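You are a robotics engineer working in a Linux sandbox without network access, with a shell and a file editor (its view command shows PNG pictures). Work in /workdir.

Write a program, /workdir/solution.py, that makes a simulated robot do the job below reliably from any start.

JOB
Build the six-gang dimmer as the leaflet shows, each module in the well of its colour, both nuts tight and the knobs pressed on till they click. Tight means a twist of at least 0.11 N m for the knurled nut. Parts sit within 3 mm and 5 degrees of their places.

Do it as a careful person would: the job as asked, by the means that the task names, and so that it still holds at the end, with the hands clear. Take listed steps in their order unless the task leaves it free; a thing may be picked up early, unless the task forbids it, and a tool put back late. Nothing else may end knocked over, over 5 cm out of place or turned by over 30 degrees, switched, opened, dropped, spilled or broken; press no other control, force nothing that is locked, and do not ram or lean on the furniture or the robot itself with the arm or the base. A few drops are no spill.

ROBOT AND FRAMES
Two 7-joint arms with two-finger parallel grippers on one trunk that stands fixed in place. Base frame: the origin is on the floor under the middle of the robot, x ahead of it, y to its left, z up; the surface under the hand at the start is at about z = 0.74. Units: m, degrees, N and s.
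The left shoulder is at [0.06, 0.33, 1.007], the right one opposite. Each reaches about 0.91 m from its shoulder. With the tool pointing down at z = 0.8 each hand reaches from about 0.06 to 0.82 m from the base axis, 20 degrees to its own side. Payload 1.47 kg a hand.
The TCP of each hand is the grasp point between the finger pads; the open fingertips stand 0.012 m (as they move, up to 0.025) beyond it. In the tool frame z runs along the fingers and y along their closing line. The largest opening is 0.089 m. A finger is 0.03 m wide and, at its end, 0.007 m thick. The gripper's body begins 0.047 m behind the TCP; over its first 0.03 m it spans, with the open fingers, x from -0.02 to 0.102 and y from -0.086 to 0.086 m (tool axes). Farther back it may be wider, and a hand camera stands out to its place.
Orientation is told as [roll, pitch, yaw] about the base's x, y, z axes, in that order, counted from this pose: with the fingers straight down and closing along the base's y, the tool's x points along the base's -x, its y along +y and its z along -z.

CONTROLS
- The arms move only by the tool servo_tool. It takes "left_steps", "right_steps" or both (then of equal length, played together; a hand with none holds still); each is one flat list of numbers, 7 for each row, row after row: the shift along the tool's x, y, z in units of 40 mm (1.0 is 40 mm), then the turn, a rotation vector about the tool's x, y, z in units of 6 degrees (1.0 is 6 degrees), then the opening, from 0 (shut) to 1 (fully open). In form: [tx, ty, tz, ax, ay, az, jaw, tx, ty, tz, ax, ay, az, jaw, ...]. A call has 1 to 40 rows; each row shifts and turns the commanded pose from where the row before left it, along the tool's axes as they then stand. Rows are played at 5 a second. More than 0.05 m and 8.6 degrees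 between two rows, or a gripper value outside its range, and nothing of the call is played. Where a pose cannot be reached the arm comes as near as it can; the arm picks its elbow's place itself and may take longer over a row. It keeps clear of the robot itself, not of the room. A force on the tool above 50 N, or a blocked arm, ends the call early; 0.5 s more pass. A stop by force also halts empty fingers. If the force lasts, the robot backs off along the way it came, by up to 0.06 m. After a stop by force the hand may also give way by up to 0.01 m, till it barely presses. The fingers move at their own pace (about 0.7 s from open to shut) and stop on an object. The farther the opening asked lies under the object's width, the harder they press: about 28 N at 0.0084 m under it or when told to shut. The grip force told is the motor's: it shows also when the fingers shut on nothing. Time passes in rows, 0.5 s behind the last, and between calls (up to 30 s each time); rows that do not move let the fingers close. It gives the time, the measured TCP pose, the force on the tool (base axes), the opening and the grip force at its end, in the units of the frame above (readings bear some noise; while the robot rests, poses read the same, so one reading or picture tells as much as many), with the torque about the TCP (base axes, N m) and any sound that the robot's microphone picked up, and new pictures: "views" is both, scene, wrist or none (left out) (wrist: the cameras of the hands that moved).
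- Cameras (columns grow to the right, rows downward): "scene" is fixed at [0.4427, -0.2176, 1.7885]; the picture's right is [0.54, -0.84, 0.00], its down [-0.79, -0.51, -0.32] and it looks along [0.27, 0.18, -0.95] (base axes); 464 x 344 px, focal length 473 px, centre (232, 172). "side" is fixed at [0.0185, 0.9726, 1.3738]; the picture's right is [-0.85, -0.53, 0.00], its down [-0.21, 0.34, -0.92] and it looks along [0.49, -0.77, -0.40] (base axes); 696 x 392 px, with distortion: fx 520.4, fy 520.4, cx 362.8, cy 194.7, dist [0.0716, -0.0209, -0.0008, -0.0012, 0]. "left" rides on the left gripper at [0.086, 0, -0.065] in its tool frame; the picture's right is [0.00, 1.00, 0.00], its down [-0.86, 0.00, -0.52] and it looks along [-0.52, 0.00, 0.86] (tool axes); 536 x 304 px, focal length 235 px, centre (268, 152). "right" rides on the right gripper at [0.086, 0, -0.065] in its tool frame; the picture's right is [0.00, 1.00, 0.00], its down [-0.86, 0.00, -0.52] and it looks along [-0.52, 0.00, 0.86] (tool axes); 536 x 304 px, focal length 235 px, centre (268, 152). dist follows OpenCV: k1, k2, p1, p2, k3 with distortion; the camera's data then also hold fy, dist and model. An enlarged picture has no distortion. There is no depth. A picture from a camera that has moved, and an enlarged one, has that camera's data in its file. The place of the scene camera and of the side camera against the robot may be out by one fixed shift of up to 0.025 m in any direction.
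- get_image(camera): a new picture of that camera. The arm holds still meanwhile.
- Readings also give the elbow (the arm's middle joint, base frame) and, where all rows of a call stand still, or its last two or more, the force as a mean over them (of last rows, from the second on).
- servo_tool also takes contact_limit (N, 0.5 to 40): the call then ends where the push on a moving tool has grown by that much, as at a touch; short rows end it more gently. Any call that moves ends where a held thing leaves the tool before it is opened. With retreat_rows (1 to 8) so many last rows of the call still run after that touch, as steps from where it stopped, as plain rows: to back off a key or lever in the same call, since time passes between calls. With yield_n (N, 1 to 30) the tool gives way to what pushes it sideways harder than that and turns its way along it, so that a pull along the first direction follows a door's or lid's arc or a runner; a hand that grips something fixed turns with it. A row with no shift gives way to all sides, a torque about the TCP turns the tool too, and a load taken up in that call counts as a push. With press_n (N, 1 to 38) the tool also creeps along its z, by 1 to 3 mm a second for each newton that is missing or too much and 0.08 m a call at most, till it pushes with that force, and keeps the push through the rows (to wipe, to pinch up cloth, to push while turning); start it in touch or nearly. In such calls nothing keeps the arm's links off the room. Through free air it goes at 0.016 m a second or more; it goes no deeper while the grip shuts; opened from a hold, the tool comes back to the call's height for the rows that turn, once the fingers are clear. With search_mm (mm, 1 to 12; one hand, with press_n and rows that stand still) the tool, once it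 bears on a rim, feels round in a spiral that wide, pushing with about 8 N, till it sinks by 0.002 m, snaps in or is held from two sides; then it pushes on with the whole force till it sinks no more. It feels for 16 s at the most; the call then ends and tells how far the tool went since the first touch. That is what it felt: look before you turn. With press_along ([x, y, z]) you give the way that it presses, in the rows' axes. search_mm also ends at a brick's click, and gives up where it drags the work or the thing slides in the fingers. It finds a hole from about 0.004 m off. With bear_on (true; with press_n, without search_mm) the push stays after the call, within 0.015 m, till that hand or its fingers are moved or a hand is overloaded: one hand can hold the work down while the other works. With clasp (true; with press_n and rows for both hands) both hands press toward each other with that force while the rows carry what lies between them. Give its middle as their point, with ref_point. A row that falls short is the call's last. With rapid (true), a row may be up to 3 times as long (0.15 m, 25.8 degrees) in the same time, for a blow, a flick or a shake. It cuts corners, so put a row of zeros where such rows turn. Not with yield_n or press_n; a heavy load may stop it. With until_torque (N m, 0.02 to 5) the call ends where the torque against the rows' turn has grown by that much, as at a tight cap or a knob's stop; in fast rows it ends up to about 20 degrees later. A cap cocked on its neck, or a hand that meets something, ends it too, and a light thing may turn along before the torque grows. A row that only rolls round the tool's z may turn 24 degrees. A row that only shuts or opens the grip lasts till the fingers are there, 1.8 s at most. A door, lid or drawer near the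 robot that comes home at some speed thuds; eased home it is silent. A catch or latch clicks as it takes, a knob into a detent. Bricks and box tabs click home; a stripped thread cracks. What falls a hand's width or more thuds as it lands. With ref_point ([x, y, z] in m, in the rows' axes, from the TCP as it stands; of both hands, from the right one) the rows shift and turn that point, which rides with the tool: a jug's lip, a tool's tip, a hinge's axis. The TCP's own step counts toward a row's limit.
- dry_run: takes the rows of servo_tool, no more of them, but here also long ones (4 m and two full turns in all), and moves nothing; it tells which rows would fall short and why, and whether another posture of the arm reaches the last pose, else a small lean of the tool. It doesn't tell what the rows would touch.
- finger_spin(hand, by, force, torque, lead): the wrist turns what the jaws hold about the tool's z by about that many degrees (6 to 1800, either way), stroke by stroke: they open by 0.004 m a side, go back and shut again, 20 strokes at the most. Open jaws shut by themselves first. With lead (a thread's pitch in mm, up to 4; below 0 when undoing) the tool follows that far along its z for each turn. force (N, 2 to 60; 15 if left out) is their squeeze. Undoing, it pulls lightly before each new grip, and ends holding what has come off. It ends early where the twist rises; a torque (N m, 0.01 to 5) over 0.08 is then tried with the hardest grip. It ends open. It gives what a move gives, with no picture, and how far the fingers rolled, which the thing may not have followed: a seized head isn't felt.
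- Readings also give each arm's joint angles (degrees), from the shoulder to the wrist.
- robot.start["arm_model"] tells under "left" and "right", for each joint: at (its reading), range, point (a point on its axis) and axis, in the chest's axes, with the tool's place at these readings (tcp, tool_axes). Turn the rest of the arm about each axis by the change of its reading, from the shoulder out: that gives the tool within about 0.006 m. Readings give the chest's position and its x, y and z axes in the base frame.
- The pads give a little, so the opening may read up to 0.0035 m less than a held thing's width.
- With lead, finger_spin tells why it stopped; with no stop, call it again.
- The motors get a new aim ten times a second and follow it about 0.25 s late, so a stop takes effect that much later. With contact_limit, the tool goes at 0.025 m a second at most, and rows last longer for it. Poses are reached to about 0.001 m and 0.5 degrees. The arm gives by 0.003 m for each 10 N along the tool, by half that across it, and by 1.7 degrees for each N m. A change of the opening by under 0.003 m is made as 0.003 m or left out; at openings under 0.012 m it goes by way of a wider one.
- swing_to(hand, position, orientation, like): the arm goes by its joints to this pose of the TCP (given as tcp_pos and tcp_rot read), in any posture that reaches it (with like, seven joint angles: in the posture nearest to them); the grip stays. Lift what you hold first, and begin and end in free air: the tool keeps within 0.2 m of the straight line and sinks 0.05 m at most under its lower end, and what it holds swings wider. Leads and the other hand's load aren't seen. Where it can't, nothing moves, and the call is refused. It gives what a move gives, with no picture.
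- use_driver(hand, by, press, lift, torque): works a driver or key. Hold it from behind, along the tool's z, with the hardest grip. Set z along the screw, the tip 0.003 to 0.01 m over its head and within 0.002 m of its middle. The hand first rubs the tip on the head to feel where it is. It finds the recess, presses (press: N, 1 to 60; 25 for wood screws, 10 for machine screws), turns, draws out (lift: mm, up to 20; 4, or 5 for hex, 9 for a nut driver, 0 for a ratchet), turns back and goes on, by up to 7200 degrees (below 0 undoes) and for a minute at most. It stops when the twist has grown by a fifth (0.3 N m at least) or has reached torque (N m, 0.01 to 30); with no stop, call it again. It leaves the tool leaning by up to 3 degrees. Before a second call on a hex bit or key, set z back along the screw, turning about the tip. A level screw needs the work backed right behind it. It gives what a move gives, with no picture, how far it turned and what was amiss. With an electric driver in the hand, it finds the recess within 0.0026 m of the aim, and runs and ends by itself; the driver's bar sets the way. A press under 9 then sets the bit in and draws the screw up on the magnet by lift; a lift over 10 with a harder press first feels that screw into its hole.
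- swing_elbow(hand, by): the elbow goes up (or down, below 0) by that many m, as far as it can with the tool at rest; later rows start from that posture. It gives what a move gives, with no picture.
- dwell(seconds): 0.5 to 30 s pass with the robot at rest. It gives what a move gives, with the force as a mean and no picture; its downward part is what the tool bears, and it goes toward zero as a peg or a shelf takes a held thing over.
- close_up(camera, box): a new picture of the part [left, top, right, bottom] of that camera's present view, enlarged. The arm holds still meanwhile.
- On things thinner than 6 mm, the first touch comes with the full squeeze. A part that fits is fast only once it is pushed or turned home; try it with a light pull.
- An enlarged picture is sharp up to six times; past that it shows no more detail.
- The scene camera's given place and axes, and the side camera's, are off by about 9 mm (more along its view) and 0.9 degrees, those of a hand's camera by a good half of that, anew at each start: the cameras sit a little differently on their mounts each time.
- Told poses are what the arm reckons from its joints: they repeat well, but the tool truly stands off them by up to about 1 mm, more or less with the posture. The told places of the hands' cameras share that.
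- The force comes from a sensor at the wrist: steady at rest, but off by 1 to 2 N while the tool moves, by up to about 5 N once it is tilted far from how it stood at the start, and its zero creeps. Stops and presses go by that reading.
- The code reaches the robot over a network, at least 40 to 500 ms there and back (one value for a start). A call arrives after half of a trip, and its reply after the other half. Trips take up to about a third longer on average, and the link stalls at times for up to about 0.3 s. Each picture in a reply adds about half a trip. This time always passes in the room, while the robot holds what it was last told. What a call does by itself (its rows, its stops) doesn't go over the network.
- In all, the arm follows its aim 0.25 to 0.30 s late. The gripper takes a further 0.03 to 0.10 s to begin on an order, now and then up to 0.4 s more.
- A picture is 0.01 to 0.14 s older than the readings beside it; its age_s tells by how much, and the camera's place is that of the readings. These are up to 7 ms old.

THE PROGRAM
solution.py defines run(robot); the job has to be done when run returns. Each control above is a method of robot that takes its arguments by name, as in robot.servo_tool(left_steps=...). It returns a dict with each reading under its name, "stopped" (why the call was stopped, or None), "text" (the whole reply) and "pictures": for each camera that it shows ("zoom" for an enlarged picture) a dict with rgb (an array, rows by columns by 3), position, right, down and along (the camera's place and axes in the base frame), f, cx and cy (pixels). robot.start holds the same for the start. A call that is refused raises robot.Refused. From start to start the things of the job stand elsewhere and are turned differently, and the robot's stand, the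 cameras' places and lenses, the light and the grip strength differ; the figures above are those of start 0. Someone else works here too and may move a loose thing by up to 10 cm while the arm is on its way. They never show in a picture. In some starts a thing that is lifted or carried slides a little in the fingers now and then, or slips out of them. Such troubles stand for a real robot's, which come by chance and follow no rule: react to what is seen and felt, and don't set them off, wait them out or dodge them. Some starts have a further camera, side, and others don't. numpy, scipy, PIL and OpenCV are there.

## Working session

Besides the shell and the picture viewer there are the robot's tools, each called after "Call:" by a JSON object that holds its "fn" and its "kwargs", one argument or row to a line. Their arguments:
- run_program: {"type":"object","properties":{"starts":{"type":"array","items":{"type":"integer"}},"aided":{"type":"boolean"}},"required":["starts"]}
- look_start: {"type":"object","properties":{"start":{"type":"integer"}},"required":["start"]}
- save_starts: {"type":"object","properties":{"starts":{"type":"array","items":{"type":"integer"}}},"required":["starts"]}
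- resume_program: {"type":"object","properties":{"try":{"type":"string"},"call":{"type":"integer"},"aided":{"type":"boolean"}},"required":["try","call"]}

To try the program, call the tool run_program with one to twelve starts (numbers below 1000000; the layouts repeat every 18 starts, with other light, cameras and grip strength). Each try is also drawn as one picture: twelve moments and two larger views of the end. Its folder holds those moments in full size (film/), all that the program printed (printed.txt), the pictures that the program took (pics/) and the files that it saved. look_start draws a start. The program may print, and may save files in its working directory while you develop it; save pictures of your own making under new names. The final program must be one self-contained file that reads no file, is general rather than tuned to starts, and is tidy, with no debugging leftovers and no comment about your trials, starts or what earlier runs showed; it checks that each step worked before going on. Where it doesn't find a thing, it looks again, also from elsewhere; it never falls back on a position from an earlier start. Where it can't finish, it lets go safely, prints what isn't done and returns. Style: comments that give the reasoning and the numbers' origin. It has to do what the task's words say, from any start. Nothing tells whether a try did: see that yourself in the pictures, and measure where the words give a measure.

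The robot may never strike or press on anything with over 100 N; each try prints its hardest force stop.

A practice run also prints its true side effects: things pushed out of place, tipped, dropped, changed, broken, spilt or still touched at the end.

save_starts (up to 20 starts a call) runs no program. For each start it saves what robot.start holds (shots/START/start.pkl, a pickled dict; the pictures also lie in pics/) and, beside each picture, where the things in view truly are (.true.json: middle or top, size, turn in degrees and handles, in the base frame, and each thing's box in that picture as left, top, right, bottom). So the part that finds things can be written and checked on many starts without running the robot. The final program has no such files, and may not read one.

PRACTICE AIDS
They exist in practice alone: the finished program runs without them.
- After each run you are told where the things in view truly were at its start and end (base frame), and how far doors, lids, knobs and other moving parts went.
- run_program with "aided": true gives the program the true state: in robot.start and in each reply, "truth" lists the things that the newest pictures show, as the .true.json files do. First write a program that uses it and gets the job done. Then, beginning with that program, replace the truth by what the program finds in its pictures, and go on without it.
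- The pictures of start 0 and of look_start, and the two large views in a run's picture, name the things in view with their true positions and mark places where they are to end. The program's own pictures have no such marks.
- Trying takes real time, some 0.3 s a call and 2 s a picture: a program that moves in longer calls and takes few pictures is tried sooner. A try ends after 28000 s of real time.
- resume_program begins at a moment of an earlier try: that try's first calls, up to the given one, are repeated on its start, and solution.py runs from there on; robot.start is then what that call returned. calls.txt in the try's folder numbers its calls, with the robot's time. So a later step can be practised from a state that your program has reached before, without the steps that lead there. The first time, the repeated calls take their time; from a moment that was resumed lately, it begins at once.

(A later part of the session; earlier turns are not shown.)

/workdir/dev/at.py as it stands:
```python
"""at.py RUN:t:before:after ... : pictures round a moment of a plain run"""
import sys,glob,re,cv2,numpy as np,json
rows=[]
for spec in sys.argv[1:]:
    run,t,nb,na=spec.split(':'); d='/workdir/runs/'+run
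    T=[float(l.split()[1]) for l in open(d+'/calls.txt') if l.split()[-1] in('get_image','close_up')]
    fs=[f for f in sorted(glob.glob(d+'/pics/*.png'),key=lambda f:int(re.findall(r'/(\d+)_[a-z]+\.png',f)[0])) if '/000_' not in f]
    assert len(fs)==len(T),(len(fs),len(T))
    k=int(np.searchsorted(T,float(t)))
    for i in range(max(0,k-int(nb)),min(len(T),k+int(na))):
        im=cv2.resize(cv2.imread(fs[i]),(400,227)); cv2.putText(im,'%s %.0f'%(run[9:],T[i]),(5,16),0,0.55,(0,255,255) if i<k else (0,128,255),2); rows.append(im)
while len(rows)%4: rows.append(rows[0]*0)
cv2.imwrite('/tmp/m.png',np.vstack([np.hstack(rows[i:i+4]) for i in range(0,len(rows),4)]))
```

View /tmp/m.png

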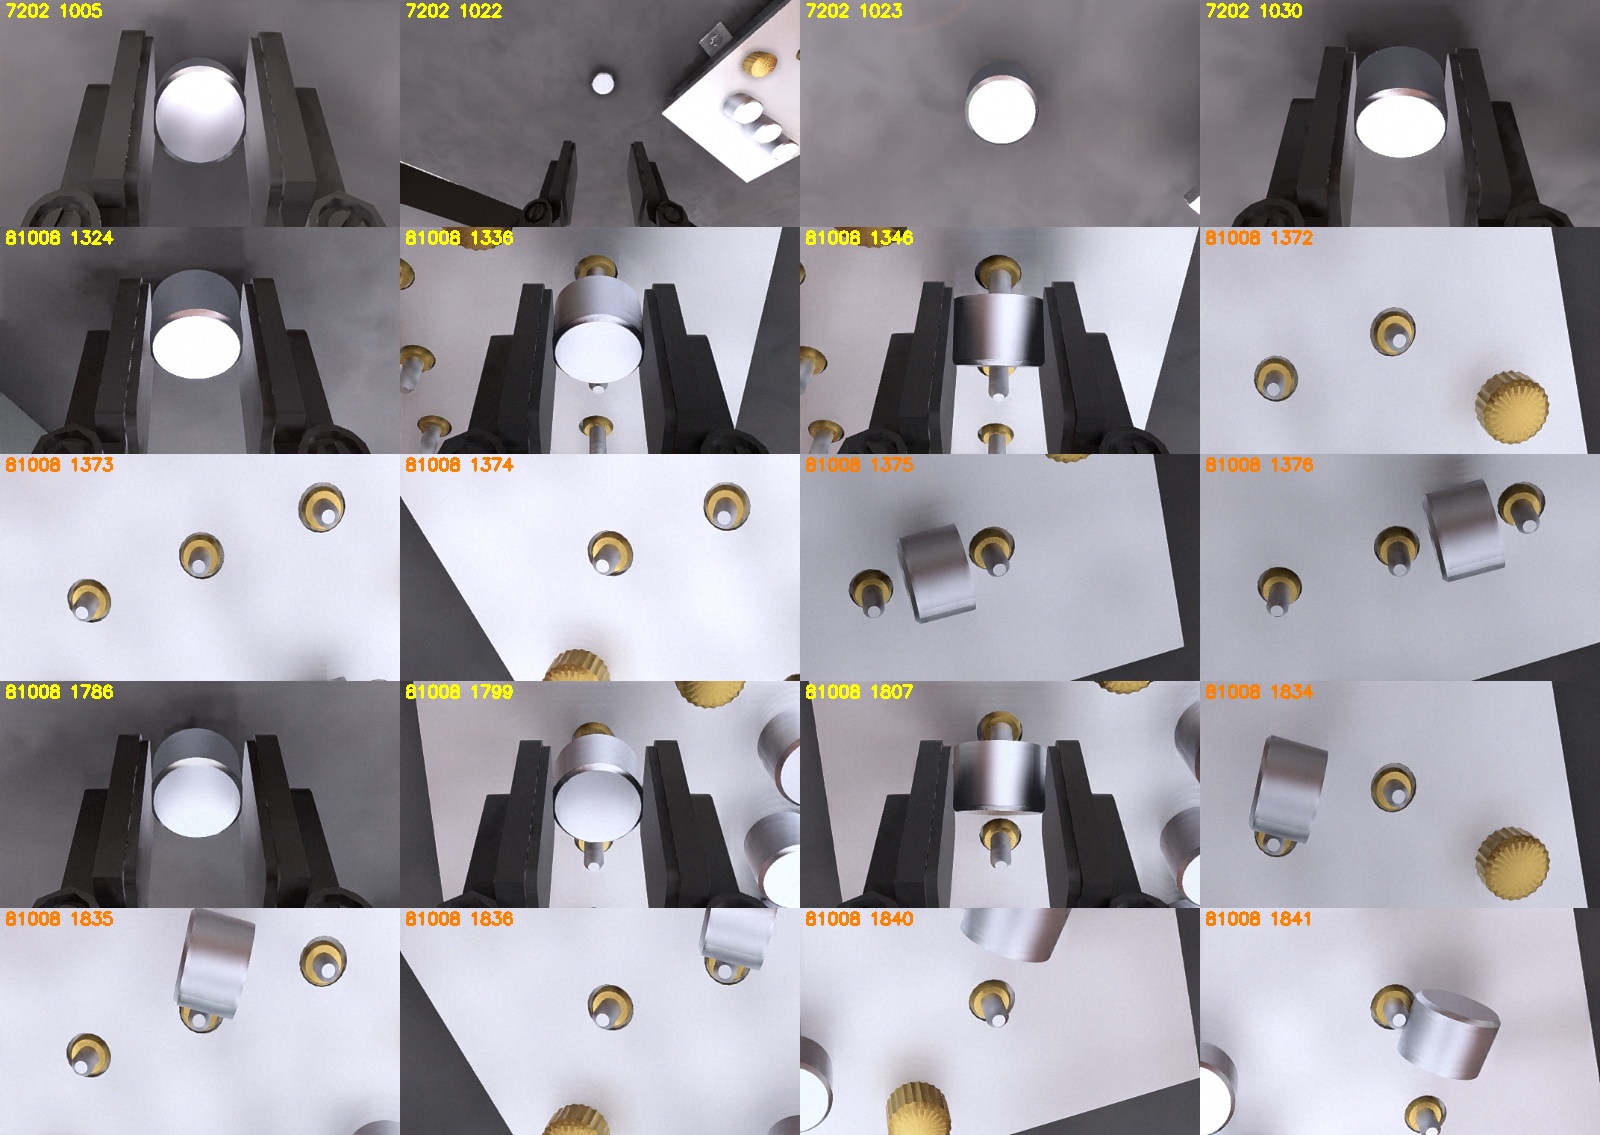

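```bash
cd /workdir && cat > dev/t36.py <<'EOF'
import glob, re
n=0
for f in sorted(glob.glob('runs/039*/calls.txt')+glob.glob('runs/044*/calls.txt')):
    L=[l.split() for l in open(f)]; s=''.join({'servo_tool':'s','close_up':'c','get_image':'g'}.get(l[-1],'x') for l in L)
    out=[]
    for m in re.finditer(r'gcsssc(s{4,10})c(sc)?',s):
        out.append((L[m.end()-1][1],len(m.group(1)),bool(m.group(2)), m.group(2) and round(float(L[m.end()-2][1])-float(L[m.end()-3][1]),1)))
    spins=[l[1] for l in L if l[-1]=='finger_spin']
    print(f[5:-10],'nuts',spins[0],spins[-1],[o for o in out if o[2] or float(o[0])>float(spins[0])-40])
EOF
python dev/t36.py; for f in runs/02[5-8]*/log.txt runs/03[3-8]*/log.txt; do grep -H "fetch/insert.*search_mm" $f | cut -c1-60,130-420; done | head -30; grep -h MOUNT runs/02[5-8]*/log.txt runs/03[3-8]*/log.txt | awk '{print $(NF-1)}' | sort -n | tr '\n' ' '; grep -n "def solve_mount" -A32 src/p1_vision.py
```

```text
039_start180008 nuts 478.5 872.9 []
039_start18004 nuts 409.1 792.0 [('193.3', 5, True, 2.7)]
039_start1801 nuts 397.6 777.8 []
039_start306 nuts 584.3 919.9 [('401.9', 4, True, 3.8), ('1064.5', 4, False, None)]
039_start360009 nuts 465.7 835.4 []
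039_start36005 nuts 452.1 834.5 [('922.9', 5, True, 2.8), ('1013.2', 5, True, 2.8), ('1103.2', 5, True, 3.4)]
runs/033_start101/log.txt: 318.3 fetch/insert #157 r servo 18] F [0.3, 2.1, 0.7] w 38.1 [5, 61, 33, 61, -32, 66, -53] ['the right tool went since the first touch: [-0.0002, 0.0002, -0.0072]', 'stopped in row 1 (right hand): it sank and bears again, or is held from two sides; the commanded pose is now the measured one']
runs/033_start107/log.txt: 615.5 fetch/insert #309 l servo 1] F [-0.3, 0.5, -0.4] w 38.2 [6, 46, 23, 85, -20, 53, -56] ['the left tool went since the first touch: [-0.0004, 0.0009, -0.007]', 'stopped in row 1 (left hand): it sank and bears again, or is held from two sides; the commanded pose is now the measured one']
runs/034_start101/log.txt: 306.9 fetch/insert #141 r servo 1 F [-3.7, -2.0, 11.3] w 38.1 [7, 66, 38, 56, -29, 63, -54] ['the right tool went since the first touch: [-0.0004, 0.0013, 0.0]']
runs/034_start101/log.txt:1150.2 fetch/insert #427 r servo 1.9] F [-0.7, 0.7, 1.5] w 23.5 [-2, 55, 35, 72, -12, 51, -65] ['the right tool went since the first touch: [-0.0005, -0.0006, -0.0074]', 'stopped in row 1 (right hand): it sank and bears again, or is held from two sides; the commanded pose is now the measured one']
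runs/034_start103/log.txt: 160.8 fetch/insert #88 r servo 1 ] F [-0.3, 0.5, 0.8] w 38.0 [26, 57, 24, 64, -24, 61, -38] ['the right tool went since the first touch: [0.0015, -0.0015, -0.0086]', 'stopped in row 1 (right hand): it sank and bears again, or is held from two sides; the commanded pose is now the measured one']
runs/034_start107/log.txt: 272.0 fetch/insert #122 r servo 1] F [-0.5, 1.2, 0.7] w 38.2 [17, 56, 34, 71, -31, 62, -36] ['the right tool went since the first touch: [-0.0005, -0.0003, -0.0073]', 'stopped in row 1 (right hand): it sank and bears again, or is held from two sides; the commanded pose is now the measured one']
runs/034_start107/log.txt: 499.7 fetch/insert #228 l servo 1.6] F [0.6, -0.1, 0.0] w 38.2 [-17, 41, 33, 100, -1, 40, -82] ['the left tool went since the first touch: [-0.0012, 0.0021, -0.007]', 'stopped in row 1 (left hand): it sank and bears again, or is held from two sides; the commanded pose is now the measured one']
runs/034_start107/log.txt:1476.4 fetch/insert #537 l servo 11] F [0.7, 0.8, 0.1] w 23.0 [-2, 38, 23, 94, -18, 50, -62] ['the left tool went since the first touch: [-0.0012, 0.0005, -0.0078]', 'stopped in row 1 (left hand): it sank and bears again, or is held from two sides; the commanded pose is now the measured one']
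runs/035_start216/log.txt:1441.6 fetch/insert #607 l servo 11] F [-0.8, 0.3, 1.9] w 23.2 [-14, 48, 43, 92, -15, 43, -64] ['the left tool went since the first touch: [-0.0007, 0.0007, -0.0078]', 'stopped in row 1 (left hand): it sank and bears again, or is held from two sides; the commanded pose is now the measured one']
runs/035_start232/log.txt: 582.5 fetch/insert #255 r servo 1.5] F [0.5, 2.0, 1.3] w 38.2 [-2, 45, 29, 93, -1, 39, -72] ['the right tool went since the first touch: [-0.0015, -0.0009, 0.0004]', 'stopped in row 1 (right hand): it sank and bears again, or is held from two sides; the commanded pose is now the measured one']
runs/035_start241/log.txt: 359.4 fetch/insert #178 r servo 1.8] F [0.9, 0.5, 0.5] w 38.0 [22, 65, 26, 56, -8, 49, -53] ['the right tool went since the first touch: [-0.0011, -0.0016, 0.0005]', 'stopped in row 1 (right hand): it sank and bears again, or is held from two sides; the commanded pose is now the measured one']
runs/035_start261/log.txt: 152.0 fetch/insert #72 l servo 1 ] F [0.1, 0.0, 0.6] w 38.0 [19, 44, 18, 88, -16, 51, -47] ['the left tool went since the first touch: [-0.0004, 0.0006, -0.0071]', 'stopped in row 1 (left hand): it sank and bears again, or is held from two sides; the commanded pose is now the measured one']
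runs/035_start272/log.txt: 691.0 fetch/insert #345 r servo 1.3] F [-0.8, 0.0, 1.1] w 38.1 [32, 59, -15, 58, 14, 64, -72] ['the right tool went since the first touch: [-0.0001, 0.0001, -0.0072]', 'stopped in row 1 (right hand): it sank and bears again, or is held from two sides; the commanded pose is now the measured one']
runs/035_start274/log.txt: 396.3 fetch/insert #213 r servo 19] F [-0.1, -0.1, 0.7] w 37.9 [-17, 50, 57, 99, -33, 43, -43] ['the right tool went since the first touch: [-0.0023, 0.0, -0.0078]', 'stopped in row 1 (right hand): it sank and bears again, or is held from two sides; the commanded pose is now the measured one']
runs/035_start274/log.txt:1991.4 fetch/insert #866 l servo 11] F [-0.5, -1.6, 1.5] w 23.3 [-11, 46, 39, 93, -11, 42, -65] ['the left tool went since the first touch: [-0.001, 0.0002, -0.0075]', 'stopped in row 1 (left hand): it sank and bears again, or is held from two sides; the commanded pose is now the measured one']
runs/036_start112/log.txt: 166.6 fetch/insert #73 l servo 1 ] F [0.1, 0.6, 0.9] w 37.8 [20, 54, 18, 68, -16, 60, -51] ['the left tool went since the first touch: [-0.0007, 0.0006, -0.0074]', 'stopped in row 1 (left hand): it sank and bears again, or is held from two sides; the commanded pose is now the measured one']
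runs/036_start113/log.txt: 265.9 fetch/insert #120 r servo 16] F [-0.4, 0.2, 0.4] w 38.0 [13, 51, 22, 75, -20, 57, -51] ['the right tool went since the first touch: [-0.0006, -0.0012, -0.0073]', 'stopped in row 1 (right hand): it sank and bears again, or is held from two sides; the commanded pose is now the measured one']
runs/036_start113/log.txt:1129.8 fetch/insert #583 r servo 1] F [0.2, 0.1, 0.7] w 23.2 [19, 47, 24, 79, -21, 58, -42] ['the right tool went since the first touch: [-0.0009, -0.0003, -0.0072]', 'stopped in row 1 (right hand): it sank and bears again, or is held from two sides; the commanded pose is now the measured one']
runs/036_start240/log.txt: 186.7 fetch/insert #90 l servo 1 ] F [-0.7, 0.0, 0.4] w 38.1 [19, 44, 19, 88, -17, 51, -45] ['the left tool went since the first touch: [-0.0007, 0.0006, -0.0071]', 'stopped in row 1 (left hand): it sank and bears again, or is held from two sides; the commanded pose is now the measured one']
runs/036_start240/log.txt:1447.2 fetch/insert #868 l servo 17] F [-0.6, 0.3, 1.1] w 23.2 [29, 39, 5, 88, -4, 52, -53] ['the left tool went since the first touch: [-0.0009, 0.001, -0.0077]', 'stopped in row 1 (left hand): it sank and bears again, or is held from two sides; the commanded pose is now the measured one']
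runs/036_start240/log.txt:1642.1 fetch/insert #994 r servo 1] F [-0.2, 0.4, 0.4] w 23.2 [23, 47, 21, 77, -18, 58, -43] ['the right tool went since the first touch: [-0.0004, -0.0003, -0.0072]', 'stopped in row 1 (right hand): it sank and bears again, or is held from two sides; the commanded pose is now the measured one']
runs/036_start251/log.txt: 535.9 fetch/insert #270 r servo 1] F [1.0, 0.4, 0.7] w 38.1 [18, 56, 32, 71, -31, 61, -37] ['the right tool went since the first touch: [-0.0046, 0.0033, -0.0091]', 'stopped in row 1 (right hand): it sank and bears again, or is held from two sides; the commanded pose is now the measured one']
runs/036_start270/log.txt: 205.4 fetch/insert #91 r servo 1 ] F [-0.1, 0.8, 1.2] w 38.1 [20, 44, 19, 86, -17, 52, -46] ['the right tool went since the first touch: [-0.0011, 0.001, -0.008]', 'stopped in row 1 (right hand): it sank and bears again, or is held from two sides; the commanded pose is now the measured one']
runs/036_start270/log.txt: 268.8 fetch/insert #124 r servo 1] F [0.8, 0.4, 1.5] w 38.1 [20, 54, 17, 68, -16, 59, -51] ['the right tool went since the first touch: [-0.0009, 0.0014, -0.0088]', 'stopped in row 1 (right hand): it sank and bears again, or is held from two sides; the commanded pose is now the measured one']
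runs/036_start270/log.txt: 481.6 fetch/insert #229 r servo 12] F [0.0, 0.6, 1.2] w 38.1 [12, 57, 31, 69, -20, 54, -50] ['the right tool went since the first touch: [-0.0008, 0.0008, -0.0087]', 'stopped in row 1 (right hand): it sank and bears again, or is held from two sides; the commanded pose is now the measured one']
runs/036_start270/log.txt:1959.0 fetch/insert #983 l servo 15] F [-0.8, -0.6, 1.6] w 23.2 [27, 51, 6, 69, -5, 60, -56] ['the left tool went since the first touch: [-0.0004, 0.001, -0.0074]', 'stopped in row 1 (left hand): it sank and bears again, or is held from two sides; the commanded pose is now the measured one']
runs/038_start280/log.txt:1055.7 fetch/insert #479 l servo 1 F [0.2, 1.9, -0.1] w 17.6 [11, 37, 16, 93, -12, 52, -59] ['the left tool went since the first touch: [-0.0001, 0.0004, -0.0032]', 'stopped in row 1 (left hand): it sank and bears again, or is held from two sides; the commanded pose is now the measured one']
runs/038_start283/log.txt: 172.4 fetch/insert #90 r servo 1 6] F [-0.1, 0.3, 1.3] w 38.1 [28, 59, 24, 61, -23, 64, -39] ['the right tool went since the first touch: [0.0009, 0.0008, -0.0079]', 'stopped in row 1 (right hand): it sank and bears again, or is held from two sides; the commanded pose is now the measured one']
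runs/038_start283/log.txt: 201.2 fetch/insert #108 r servo 1] F [-0.1, 0.3, 1.3] w 38.1 [23, 52, 23, 73, -21, 58, -41] ['the right tool went since the first touch: [-0.0008, 0.0008, -0.0086]', 'stopped in row 1 (right hand): it sank and bears again, or is held from two sides; the commanded pose is now the measured one']
0.07 0.08 0.08 0.08 0.08 0.08 0.09 0.09 0.09 0.09 0.09 0.09 0.09 0.09 0.09 0.09 0.09 0.09 0.09 0.09 0.1 0.1 0.1 0.1 0.1 0.1 0.1 0.1 0.1 0.1 0.1 0.1 0.1 0.1 0.11 0.11 0.11 0.11 0.11 0.11 0.11 0.11 0.11 0.11 0.11 0.11 0.11 0.12 0.12 0.12 0.12 0.12 0.12 0.12 0.12 0.12 0.13 0.13 0.13 0.13 0.13 0.13 0.13 0.13 0.14 0.14 0.14 0.14 0.14 0.14 0.14 0.14 0.14 0.14 0.14 0.14 0.15 0.15 0.15 0.15 0.15 0.15 0.15 0.16 0.16 0.16 0.16 0.17 0.17 0.17 0.18 0.18 0.19 0.19 0.2 0.2 0.2 0.2 0.21 0.21 0.22 0.23 0.23 0.24 0.26 0.26 0.27 0.3 0.31 0.34 0.37 0.43 212:def solve_mount(sightings, box):
213-    """The camera's mount error and the box's pose that best explain (view, box pose as seen) pairs.
214-
215-    Also gives the root mean square of what stays unexplained.
216-    """
217-    corners = np.vstack([piece for piece, _ in SHAPES["box"][1]])
218-    seen = [view.project(pose(corners)) for view, pose in sightings]
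219-    # The mount is out by some 5 mm and 0.3 degrees about each axis; the box stands level at a known height.
220-    spread = np.array([0.01] * 3 + [0.005] * 3 + [0.02, 0.02, 0.0005, 0, 0, 0.1])
221-
222-    def residuals(values):
223-        mount, change = np.split(values * spread, 2)
224-        misses = [(view.project(box.nudged(change)(corners), mount) - pixels) / view.scale(box.place)
225-                  for (view, _), pixels in zip(sightings, seen)]
226-        return np.append(np.ravel(misses) / 0.001, values)
227-
228-    solution = least_squares(residuals, np.zeros(12), method="lm")
229-    mount, change = np.split(solution.x * spread, 2)
230-    return mount, box.nudged(change), 0.001 * np.sqrt(np.mean(solution.fun[:-12] ** 2))
231-
232-
233-def find_lattice(feature, height):
234-    """Score and pose of the best six marks at the wells' spacing; the weakest of the six counts."""
235-    best = (-np.inf, None)
236-    for yaw in range(0, 180, 4):
237-        score = np.min([BENCH.shifted(feature, mark) for mark in WELLS @ turn(yaw).T], 0)
238-        index = np.unravel_index(np.argmax(score), score.shape)
239-        if score[index] > best[0]:
240-            best = (score[index], Pose(BENCH.place(index, height), turn(yaw)))
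241-    return best
242-
243-
244-def detect_box(view):Traceback (most recent call last):
  File "/workdir/dev/t36.py", line 9, in <module>
    print(f[5:-10],'nuts',spins[0],spins[-1],[o for o in out if o[2] or float(o[0])>float(spins[0])-40])
                          ~~~~~^^^
IndexError: list index out of range
```

```bash
cd /workdir/dev && python at.py 044_start144009:75:14:0 044_start144009:146:7:0 && awk '$2<240' ../runs/044_start144009/calls.txt | awk '{printf "%s:%s ", $2, substr($4,1,2)}'
```

```text
3.8:sw 7.3:sw 10.1:se 10.2:ge 12.3:se 12.4:ge 14.5:se 14.6:ge 17.3:se 17.4:ge 19.7:se 19.8:ge 21.9:se 22.0:ge 23.7:se 25.4:sw 28.3:se 28.4:ge 30.5:se 30.6:ge 32.7:se 32.7:ge 35.5:se 35.6:ge 37.9:se 38.0:ge 40.1:se 40.2:ge 49.6:se 49.7:cl 51.8:se 54.8:sw 58.6:se 58.7:cl 60.9:se 61.0:cl 64.8:se 64.9:cl 69.8:se 69.9:cl 73.1:se 73.2:cl 75.4:se 75.5:cl 77.2:se 78.1:sw 79.7:se 82.0:sw 84.4:se 84.5:ge 86.6:se 86.7:ge 88.6:se 88.7:ge 91.4:se 91.5:ge 93.4:se 93.5:ge 95.6:se 95.7:ge 97.4:sw 99.9:se 100.0:ge 102.1:se 102.2:ge 104.0:se 104.1:ge 106.8:se 106.9:ge 108.8:se 108.9:ge 111.0:se 111.1:ge 120.5:se 120.5:cl 122.7:se 125.9:sw 129.8:se 129.8:cl 132.0:se 132.1:cl 135.9:se 136.0:cl 141.0:se 141.1:cl 144.0:se 144.1:cl 146.3:se 146.4:cl 148.1:se 148.9:sw 150.6:se 152.7:sw 156.0:se 156.1:ge 158.2:se 158.2:ge 160.3:se 160.4:ge 163.1:se 163.2:ge 165.3:se 165.4:ge 167.5:se 167.6:ge 169.3:se 173.0:sw 176.3:se 176.4:ge 178.5:se 178.6:ge 180.7:se 180.8:ge 183.5:se 183.6:ge 185.7:se 185.8:ge 187.9:se 187.9:ge 197.1:sw 200.8:se 200.9:cl 205.2:se 205.3:cl 207.5:se 207.6:cl 211.3:se 211.4:cl 216.4:se 216.5:cl 219.4:se 219.5:cl 221.7:se 221.8:cl 224.0:se 226.1:sw 229.5:se 229.6:cl 234.1:se 234.2:cl 236.3:se 236.4:cl 
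```

View /tmp/m.png

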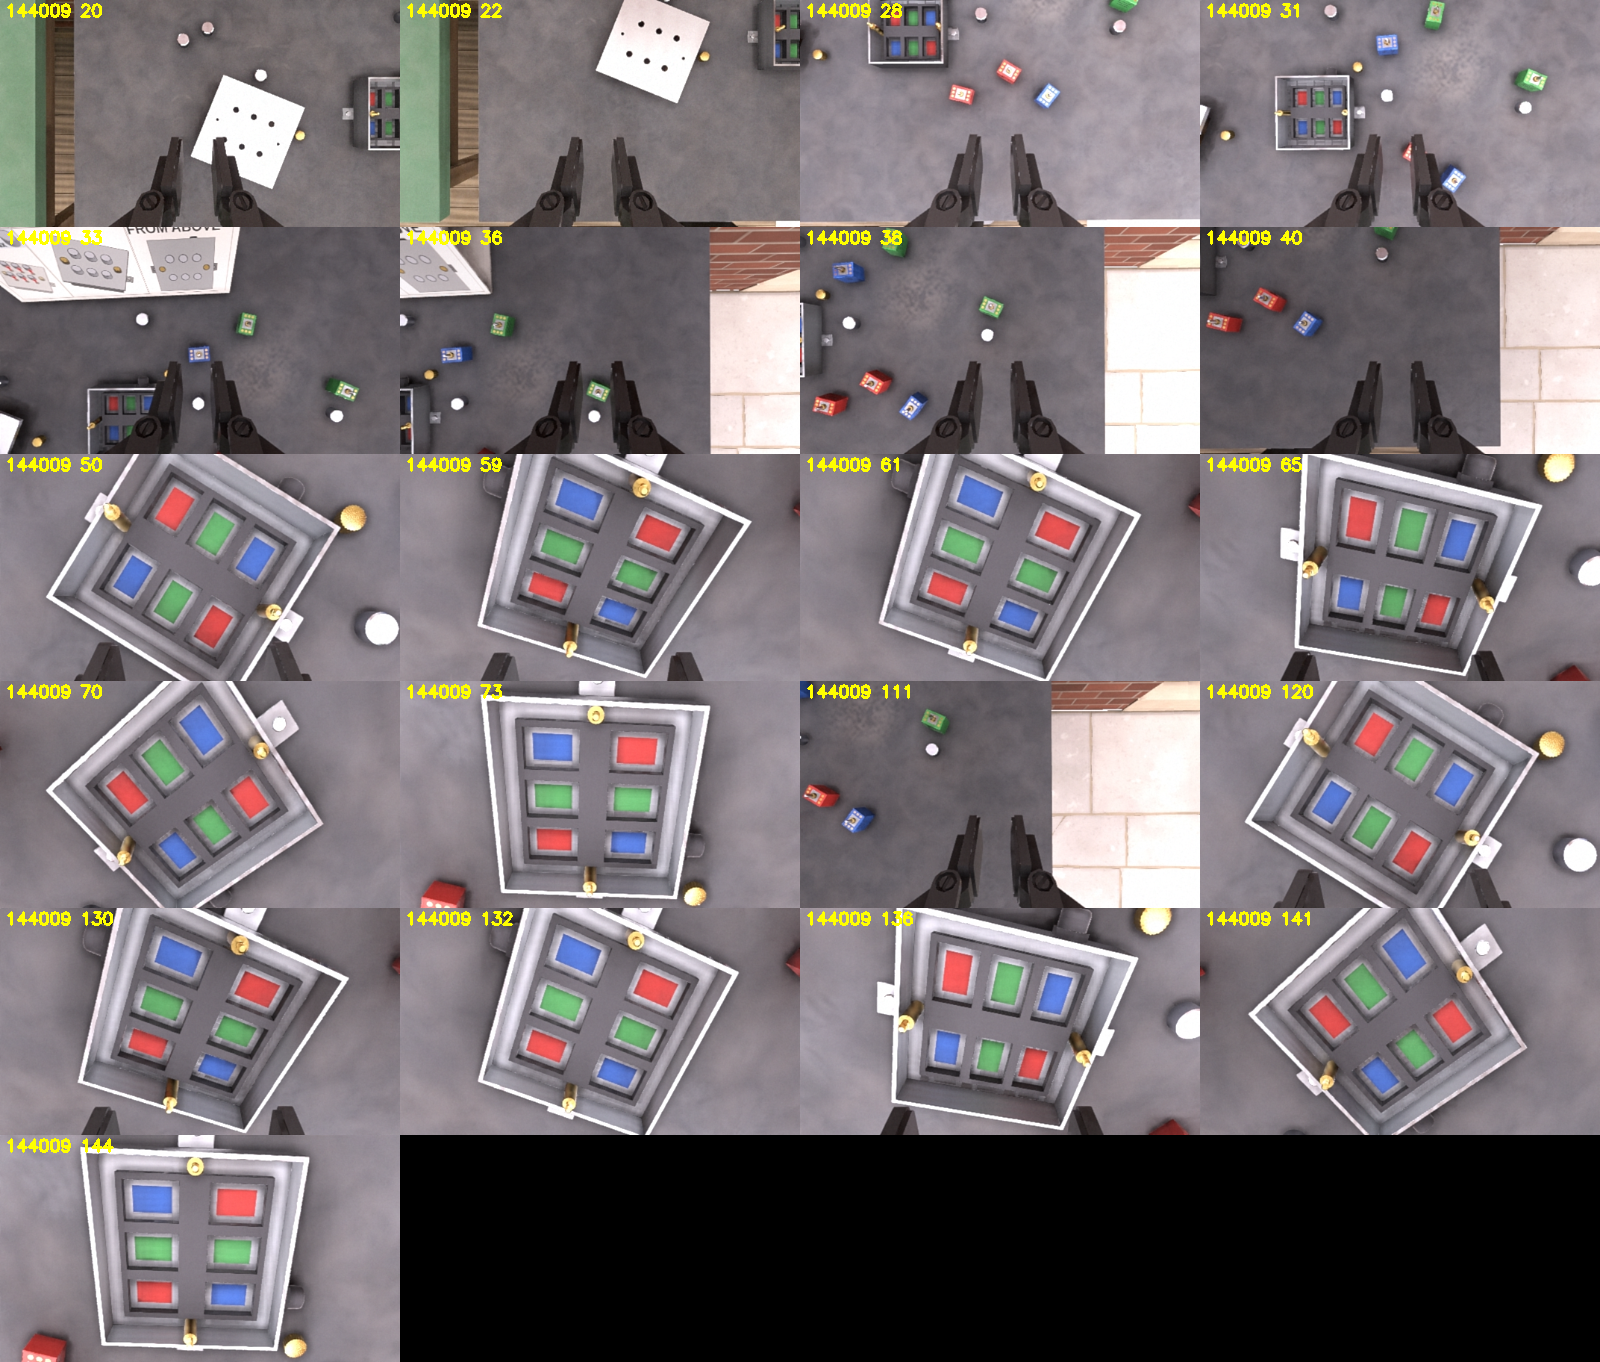

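```bash
cd /workdir && sed -n 1,211p src/p1_vision.py; sed -n 244,275p src/p1_vision.py; ls runs/044_start144009/pics | head -12; cat runs/044_start144009/pics/$(ls runs/044_start144009/pics | grep zoom.json | head -1)
```

```text
from p0_head import *

# ------------------------------------------------------------------------------------ seeing

class View:
    """A hand camera's picture. The arm's corrections for mount and colour are applied each time it is used."""

    def __init__(self, arm, picture):
        self.arm = arm
        self.raw = cv2.GaussianBlur(np.float32(picture["rgb"]), (0, 0), 0.6)
        axes = np.column_stack([picture[key] for key in ("right", "down", "along")])
        self.told = Pose(picture["position"], Rotation.from_matrix(axes).as_matrix())
        self.focal = picture["f"]
        self.centre = np.array([picture["cx"], picture["cy"]]) - 0.5     # as an array index
        self.tool = arm.measured
        self.fingers = self.tool(finger_corners(arm.width))

    @property
    def white(self):
        return 255 * self.arm.balance.min()

    @property
    def rgb(self):
        return np.float32(np.minimum(self.raw * self.arm.balance, self.white))     # what is burnt out stays white

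    def camera(self, mount=None):
        return self.told.moved(self.arm.mount if mount is None else mount)

    def project(self, points, mount=None):
        local = self.camera(mount).inverse()(points)
        return self.centre + self.focal * local[..., :2] / np.maximum(local[..., 2:], 1e-3)

    def scale(self, place):
        """Pixels for each metre at that place."""
        return self.focal / self.camera().inverse()(place)[2]

    def plan(self, image, grid, height):
        """The image as seen from straight above, for what lies at that height."""
        return sample(image, self.project(grid.points(height)), cv2.BORDER_CONSTANT)

    def unhidden(self):
        """1 where the hand's own fingers are not in the way."""
        mask = np.ones(self.raw.shape[:2], np.float32)
        for finger in self.fingers:
            cv2.fillConvexPoly(mask, cv2.convexHull(np.int32(self.project(finger))), 0)
        return mask

    def contrast(self):
        """Brightness with the table, the darker part of a wide view, at 1, and white at 2 or more."""
        brightness = self.rgb.mean(2)
        table = np.percentile(brightness[self.unhidden() > 0], 30)
        return 1 + (brightness - table) / min(table, max(self.white - table, 30))

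    def colour(self, name):
        """The saturation of the pixels of that hue, damped in the dark, where grain has a hue too."""
        hue, saturation, value = cv2.split(cv2.cvtColor(self.rgb, cv2.COLOR_RGB2HSV))
        low, high = HUES[name]
        return saturation * value / (value + 15) * ((hue - low) % 360 < high - low)


def finger_corners(width):
    """Corners round each finger and round its linkage, in the tool's frame."""
    profiles = (((-0.002, 0.002), (0.011, 0.002), (-0.002, -0.045), (0.017, -0.045)),
                ((0, -0.03), (0.018, -0.03), (-0.002, -0.07), (0.031, -0.07)))
    return np.array([[(x, side * (width / 2 + y), fingertip(width) + z) for x in (-0.017, 0.017) for y, z in profile]
                     for side in (-1, 1) for profile in profiles])


def sample(image, pixels, border=cv2.BORDER_REPLICATE):
    pixels = np.float32(pixels)
    return cv2.remap(np.float32(image), pixels[..., 0], pixels[..., 1], cv2.INTER_LINEAR, borderMode=border)


def rectangle(size_x, size_y, centre):
    return np.array([(1, 1, 0), (1, -1, 0), (-1, -1, 0), (-1, 1, 0)]) * (size_x / 2, size_y / 2, 0) + centre


def circle(diameter, centre):
    return np.array([heading(angle) for angle in range(0, 360, 10)]) * diameter / 2 + centre


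def rings(*profile):
    return np.vstack([circle(diameter, (0, 0, z)) for diameter, z in profile])


def colourful(rgb):
    return (rgb.max(2) - rgb.min(2)) / 100


def pale(rgb):
    """High on white and gold; on red, green and blue two of the three channels are low."""
    return np.median(rgb, 2) / 100


def bright(rgb):
    return rgb.mean(2) / 100


def golden(rgb):
    """High on brass, dark or lit, and on its burnt-out highlights."""
    green, blue = rgb[..., 1], rgb[..., 2]
    return np.clip(np.maximum((green - blue) / (green + 15) / 0.3, (green - 200) / 40), 0, 1)


# A shape is the image in which its edges show, and convex pieces, each with the way that image
# changes across the piece's outline: 1 falls outward, -1 rises, 0 either.
MODULE_DOTS = [(x, y, 0.03) for x in (-0.007, 0, 0.007) for y in (-0.0142, 0.0142)]
NUT_PROFILE = ((0.0177, 0), (0.0189, 0.0112), (0.012, 0.0135))
SHAPES = {
    "box": (colourful, [(rectangle(0.0177, 0.0277, well), 1) for well in WELLS]),
    "module": (pale, [(rectangle(0.0181, 0.0181, (0, 0, 0.03)), 1)] + [(circle(0.0046, dot), 1) for dot in MODULE_DOTS]),
    "knob": (bright, [(circle(0.0216, (0, 0, 0.016)), 0), (circle(0.0238, (0, 0, 0.0146)), 0)]),
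    "nut": (golden, [(np.vstack([circle(diameter, (0, 0, z)) for diameter, z in NUT_PROFILE]), 1)]),
    "plate": (bright, [(rectangle(PLATE_SIZE, PLATE_SIZE, (0, 0, 0)), 1)] + [(circle(0.0118, hole), -1) for hole in WELLS]),
}
# The share of its outline that a shape has to match. A module that is off by one of its dots still matches 0.6.
GOOD_FIT = {"box": 0.75, "module": 0.72, "knob": 0.5, "nut": 0.5, "plate": 0.5}
# A part's body, the height of its middle, and the radius of a ball of about its size.
BODIES = {
    "module": (np.vstack([rectangle(0.027, 0.038, (0, 0, z)) for z in (0, 0.03)]), 0.015, 0.021),
    "knob": (rings((0.0232, 0), (0.024, 0.0146), (0.0216, 0.016)), 0.008, 0.0118),
    "nut": (rings(*NUT_PROFILE), 0.0068, 0.0095),
}
# The points of a part that can be its lowest.
HULLS = {kind: body for kind, (body, _, _) in BODIES.items()}
HULLS.update(module=np.vstack([HULLS["module"], UP * 0.045]), plate=rectangle(PLATE_SIZE, PLATE_SIZE, UP * -0.006))


def trace(piece, pixels, count):
    """So many points evenly along the outline of a convex piece, and their normals in the picture."""
    hull = cv2.convexHull(np.float32(pixels), returnPoints=False)[:, 0]
    following = np.roll(hull, -1)
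    sides = pixels[following] - pixels[hull]
    lengths = np.hypot(*sides.T)
    ends = np.cumsum(lengths)
    along = (np.arange(count) + 0.5) * ends[-1] / count
    side = np.searchsorted(ends, along)
    share = ((ends[side] - along) / lengths[side])[:, None]
    return piece[hull[side]] * share + piece[following[side]] * (1 - share), sides[side, ::-1] * (1, -1) / lengths[side, None]


def outline(view, pieces, pose):
    """Points 1.5 mm apart on the pieces' outlines as the view sees them, their normals in the picture and signs."""
    traces = []
    for piece, sign in pieces:
        pixels = view.project(pose(piece))
        length = cv2.arcLength(cv2.convexHull(np.float32(pixels)), True) / view.scale(pose.place)
        count = int(np.clip(length / 0.0015, 10, 120))
        traces.append((*trace(piece, pixels, count), np.full(count, sign)))
    return [np.concatenate(each) for each in zip(*traces)]


def edge_strength(image, pixels, normals, signs):
    """The image's step across the outline at pixels[point, trial], counted the way its sign asks."""
    across, along = 0.75 * normals[:, None], normals[:, None, ::-1] * (1, -1)
    fall = sum(sample(image, pixels + k * along - across) - sample(image, pixels + k * along + across) for k in (-1, 0, 1)) / 3
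    return np.where(signs[:, None] == 0, abs(fall), fall * signs[:, None])


def fit(kind, view, start, spread, reach=0.003):
    """Lay a shape's outlines on the edges in the view, from at most `reach` off.

    `spread` is how far each of the six pose values may be expected to lie from `start`, in its axes;
    0 holds one fixed. Gives the pose, and the share of the outline that has an edge within 0.3 mm or 0.6 pixels.
    """
    feature, pieces = SHAPES[kind]
    image, spread, scale = feature(view.rgb), np.array(spread, float), view.scale(start.place)
    # First slide the whole outline about: single points would each run to the nearest edge, right or wrong.
    points, normals, signs = outline(view, pieces, start)
    shifts = np.mgrid[-1:1:41j, -1:1:41j].reshape(2, -1).T * reach * scale
    strength = edge_strength(image, view.project(start(points))[:, None] + shifts, normals, signs)
    shift = shifts[np.argmax(np.sqrt(np.maximum(strength, 0)).sum(0))]
    values = np.zeros(6)
    for leeway in (0.004, 0.004, 0.002) * (reach > 0.01) + (0.001, 0.0007, 0.0005, 0.0004):
        pose = start.moved(values * spread)
        points, normals, signs = outline(view, pieces, pose)
        pixels = view.project(pose(points)) + shift
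        steps = np.linspace(-1, 1, 25) * max(leeway * scale, 1.5)
        strength = edge_strength(image, pixels[:, None] + steps[:, None] * normals[:, None], normals, signs)
        best, peak = strength.argmax(1), strength.max(1)
        top = np.maximum(strength - 0.7 * peak[:, None], 0) + 1e-9
        found = pixels + (top @ steps / top.sum(1))[:, None] * normals
        inside = ((pixels > 2) & (pixels < np.array(image.shape[::-1]) - 3)).all(1)
        inside &= sample(view.unhidden(), pixels[None])[0] > 0.5
        sharp = inside & (peak > 0.05) & (0 < best) & (best < len(steps) - 1)

        def misses(trial):
            return ((view.project(start.moved(trial * spread)(points)) - found) * normals).sum(1)[sharp] / scale

        def residuals(trial):
            # Cauchy's loss: an edge that is hidden or mistaken has little say.
            miss = misses(trial) / (leeway / 2)
            return np.append(np.sign(miss) * np.sqrt(np.log1p(miss ** 2)), trial)

        if shift.any():
            values = least_squares(lambda trial: np.append(misses(trial) / leeway, trial), values, method="lm").x
        values, shift = least_squares(residuals, values, method="lm", max_nfev=100).x, np.zeros(2)
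    hits = np.sum(abs(misses(values)) < max(0.0003, 0.6 / scale))
    return start.moved(values * spread), hits / max(inside.sum(), 0.4 * len(inside))


def white_balance(views):
    """The gains that make the table grey; it fills most of the area right before the robot."""
    points = Grid((0.4, -0.35), (0.8, 0.35), 0.01).points(TABLE)
    pixels = [view.project(points) for view in views]
    colours = np.vstack([sample(view.raw, each)[sample(view.unhidden(), each, cv2.BORDER_CONSTANT) > 0.99]
                         for view, each in zip(views, pixels)])
    shares = np.median(colours / (colours.mean(1, keepdims=True) + 1), 0)
    return shares.mean() / shares


def detect_box(view):
    """The box, by the six colour patches in its dark wells."""
    plan = view.plan(sum(view.colour(name) for name in COLOURS), BENCH, FLOOR)
    return find_lattice((BENCH.blur(plan, 0.006) - BENCH.blur(plan, 0.014)) * ~sheets(view), FLOOR)


def detect_plate(views, height=REST_HEIGHT):
    """The plate, by six dark holes that are bright nearly all round. Several views agree only at the right height."""
    holes = 0
    for view in views:
        plan = BENCH.blur(view.plan(bright(view.rgb), BENCH, height), 0.002)
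        rim = np.sort([BENCH.shifted(plan, heading(angle) * 0.013) for angle in range(0, 360, 30)], 0)[2]
        holes = holes + BENCH.morph(np.maximum(rim - plan, 0), cv2.MORPH_DILATE, 0.004)
    return find_lattice(holes, height)


def sheets(view):
    """Where the view shows something large and bright (leaflet, plate, floor) in place of the table."""
    mask = BENCH.morph(view.plan(view.contrast(), BENCH, TABLE) > 1.45, cv2.MORPH_CLOSE, 0.006)
    solid = BENCH.morph(mask, cv2.MORPH_OPEN, 0.016)
    return BENCH.morph(ndimage.binary_fill_holes(BENCH.morph(solid, cv2.MORPH_CLOSE, 0.03)), cv2.MORPH_OPEN, 0.05) > 0


def match_module(view, colour, near):
    """Score and pose of a module's top: a coloured face with a pale square and six gold dots."""
    grid = Grid(near - 0.044, near + 0.044, 0.001)
    plan = view.plan(view.colour(colour), grid, near[2] + 0.03)
    cells = Grid((-0.024, -0.024), (0.024, 0.024), 0.001).xy
    best = (-np.inf, None)
    for yaw in range(0, 180, 4):
        x, y = np.moveaxis(abs(cells @ turn(yaw)[:2, :2]), -1, 0)
        marks = (np.maximum(x, y) < 0.009) | (np.hypot(np.minimum(x, abs(x - 0.007)), y - 0.014) < 0.0022)
000_left.json
000_left.png
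000_right.json
000_right.png
000_scene.json
000_scene.png
000_side.json
000_side.png
005_left.json
005_left.png
008_left.json
008_left.png
{"position": [0.5914, 0.0093, 0.9537], "right": [0.5367, -0.8438, 0.0021], "down": [-0.8438, -0.5367, 0.0022], "along": [-0.0007, -0.0029, -1.0], "f": 372.6, "cx": 268.0, "cy": 199.5, "age_s": 0.029}
```

```bash
cd /workdir && sed -i 's/^    spins=.*/    spins=[l[1] for l in L if l[-1]=="finger_spin"] or ["0"]/' dev/t36.py && python dev/t36.py; sed -n 1,167p src/p0_head.py
```

```text
039_start180008 nuts 478.5 872.9 []
039_start18004 nuts 409.1 792.0 [('193.3', 5, True, 2.7)]
039_start1801 nuts 397.6 777.8 []
039_start306 nuts 584.3 919.9 [('401.9', 4, True, 3.8), ('1064.5', 4, False, None)]
039_start360009 nuts 465.7 835.4 []
039_start36005 nuts 452.1 834.5 [('922.9', 5, True, 2.8), ('1013.2', 5, True, 2.8), ('1103.2', 5, True, 3.4)]
039_start3602 nuts 0 0 [('142.0', 7, False, None), ('167.7', 7, False, None), ('198.6', 7, False, None), ('223.4', 7, False, None), ('243.4', 4, False, None), ('390.9', 7, False, None)]
039_start540010 nuts 817.5 1168.0 [('400.4', 5, True, 18.2), ('1351.8', 5, True, 4.7)]
039_start54006 nuts 411.3 771.1 []
039_start900011 nuts 560.7 895.4 [('361.1', 5, True, 2.3), ('1225.0', 4, False, None)]
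039_start90007 nuts 437.4 814.2 [('302.0', 9, True, 3.7)]
039_start9003 nuts 617.1 994.0 [('411.8', 5, True, 2.7), ('590.0', 9, True, 10.4), ('818.5', 9, True, 7.7)]
044_start126016 nuts 544.1 881.8 [('277.9', 5, True, 2.7), ('998.0', 5, True, 2.9)]
044_start144009 nuts 676.1 1033.5 [('1068.5', 5, True, 2.2)]
044_start27014 nuts 661.2 1030.4 [('275.6', 5, True, 18.3), ('313.5', 5, True, 2.6)]
044_start45015 nuts 372.6 759.5 [('582.6', 9, True, 5.5)]
044_start63006 nuts 467.3 848.2 []
044_start720017 nuts 441.8 813.4 []
044_start72002 nuts 427.3 798.8 [('281.0', 5, True, 2.6)]
044_start7202 nuts 432.4 799.0 [('197.1', 5, True, 2.3), ('413.3', 9, True, 7.4), ('834.8', 5, True, 2.8)]
044_start7230 nuts 412.4 767.3 []
044_start7249 nuts 613.2 980.7 []
044_start81008 nuts 871.9 1296.8 [('398.5', 5, True, 6.4), ('437.4', 5, True, 7.4), ('617.8', 7, True, 3.7), ('844.3', 9, True, 9.4), ('1115.4', 9, True, 8.6), ('1346.2', 5, True, 9.7), ('1653.2', 5, True, 18.5), ('1806.7', 5, True, 7.5), ('2087.7', 5, True, 6.2), ('2131.8', 5, True, 3.3), ('2252.5', 5, True, 6.8)]
044_start99000 nuts 388.2 725.9 []
"""Build the six-gang dimmer: six modules, the faceplate, two nuts, six knobs.

Everything is found with the hand cameras. They first survey the table, then work out their own
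mounting error from several views of the screwed-down box. Each part is looked at again just
before it is taken and once more in the fingers, is lowered by touch, and is checked afterwards.
A part that slips or is moved is searched for, stood upright again if need be, and fitted anew.
Lengths are in metres and angles in degrees.
"""
import contextlib
import itertools
import math
from collections import Counter

import cv2
import numpy as np
from scipy import ndimage
from scipy.optimize import least_squares
from scipy.spatial.transform import Rotation

# The kit's sizes, as enlarged pictures and the fingertips measure them.
TABLE = 0.74
FLOOR = TABLE + 0.004                # the wells' floors, which bear the colour patches
PLATE_SEAT = 0.0327                  # the fitted plate's face above the wells' floors
PLATE_SIZE = 0.164
REST_HEIGHT = TABLE + 0.038          # the plate's face while it lies on its rest
WELLS = np.array([(x, y, 0.0) for y in (-0.03, 0.03) for x in (-0.0356, 0.0, 0.0356)])
STUDS = np.array([(-0.061, 0.0, 0.0), (0.061, 0.0, 0.0)])
HUES = {"red": (-25, 15), "green": (80, 165), "blue": (175, 255), "gold": (25, 75)}
COLOURS = ("red", "green", "blue")

FULL_OPENING = 0.0888
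CAMERA_PITCH = 31                    # with the hand leaning by this much its camera looks straight down
CARRY_HEIGHT = TABLE + 0.066         # 12 mm over the tallest thing of the kit, a fitted knob
UP = np.array([0.0, 0.0, 1.0])


class Setback(Exception):
    """A step did not work, and has to begin again with a new look."""


class OutOfReach(Setback):
    """The arm fell short of a pose, though nothing was in its way."""


# ---------------------------------------------------------------------------------- geometry

def wrap(angle, period=360):
    return (angle + period / 2) % period - period / 2


def heading(angle):
    return np.array([math.cos(math.radians(angle)), math.sin(math.radians(angle)), 0.0])


def bearing(vector):
    return math.degrees(math.atan2(vector[1], vector[0]))


def apart(one, other):
    return math.hypot(one[0] - other[0], one[1] - other[1])


def turn(angle):
    """Rotation about the vertical."""
    return np.column_stack([heading(angle), heading(angle + 90), UP])


def rotation_vector(matrix):
    return Rotation.from_matrix(matrix).as_rotvec()


def tool_axes(facing, lean=0.0):
    """The tool's axes with its camera side toward `facing` and its fingers leaning out that way."""
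    sin, cos = math.sin(math.radians(lean)), math.cos(math.radians(lean))
    x, z = heading(facing) * cos + UP * sin, heading(facing) * sin - UP * cos
    return np.column_stack([x, np.cross(z, x), z])


def fingertip(width):
    """How far the tips stand beyond the TCP (12 to 25 mm): each finger swings on a 55 mm link."""
    return math.sqrt(0.055 ** 2 - (width / 2 - 0.009) ** 2) - 0.03


def block(xs, ys, zs, spacing):
    """Points that fill a block."""
    axes = [np.linspace(low, high, math.ceil((high - low) / spacing) + 1) for low, high in (xs, ys, zs)]
    return np.stack(np.meshgrid(*axes), -1).reshape(-1, 3)


class Pose:
    """A frame: the place of its origin and its axes as columns. A part's origin is under its middle."""

    def __init__(self, place, axes=np.eye(3)):
        self.place, self.axes = np.array(place, float), axes

    def __call__(self, points):
        return self.place + np.asarray(points) @ self.axes.T

    def __matmul__(self, other):
        return Pose(self(other.place), self.axes @ other.axes)

    def inverse(self):
        return Pose(-self.axes.T @ self.place, self.axes.T)

    def nudged(self, change):
        """Shifted by change[:3] and turned about its origin by the rotation vector change[3:]."""
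        return Pose(self.place + change[:3], Rotation.from_rotvec(change[3:]).as_matrix() @ self.axes)

    def moved(self, change):
        """The same along and about its own axes."""
        return self @ Pose(np.zeros(3)).nudged(change)

    def change_to(self, other):
        return np.append(other.place - self.place, rotation_vector(other.axes @ self.axes.T))

    def raised(self, height):
        return Pose(self.place + UP * height, self.axes)

    @property
    def yaw(self):
        return bearing(self.axes[:, 0])

    @property
    def tilt(self):
        return math.degrees(math.acos(np.clip(self.axes[2, 2], -1, 1)))


class Grid:
    """Square cells over a part of the table; arrays on it are indexed [x, y]."""

    def __init__(self, low, high, cell):
        self.low, self.cell = np.array(low[:2], float), cell
        self.shape = tuple(np.round((np.array(high[:2]) - self.low) / cell).astype(int) + 1)
        self.xy = self.low + cell * np.moveaxis(np.indices(self.shape), 0, -1)

    def points(self, height):
        return np.dstack([self.xy, np.full(self.shape, height)])

    def place(self, index, height=TABLE):
        return np.append(self.low + self.cell * np.asarray(index), height)

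    def read(self, array, place):
        index = np.round((place[:2] - self.low) / self.cell).astype(int)
        return array[tuple(np.clip(index, 0, np.array(self.shape) - 1))]

    def shifted(self, array, offset):
        """For each cell, the array's value at `offset` from it."""
        move = np.float32([[1, 0, -offset[1] / self.cell], [0, 1, -offset[0] / self.cell]])
        return cv2.warpAffine(array, move, self.shape[::-1])

    def blur(self, array, sigma):
        return cv2.GaussianBlur(array, (0, 0), sigma / self.cell)

    def morph(self, array, operation, diameter):
        size = 2 * round(diameter / self.cell / 2) + 1
        disc = cv2.getStructuringElement(cv2.MORPH_ELLIPSE, (size, size))
        return cv2.morphologyEx(np.float32(array), operation, disc)

    def blobs(self, mask, smallest, largest):
        """The middles of the mask's patches whose area lies in that range."""
        _, _, stats, middles = cv2.connectedComponentsWithStats(np.uint8(mask))
        areas = stats[1:, cv2.CC_STAT_AREA] * self.cell ** 2
        return [self.place(middle[::-1]) for middle in middles[1:][(smallest < areas) & (areas < largest)]]


BENCH = Grid((0.28, -0.7), (1.04, 0.66), 0.002)     # the table, as far as the hands can reach
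```

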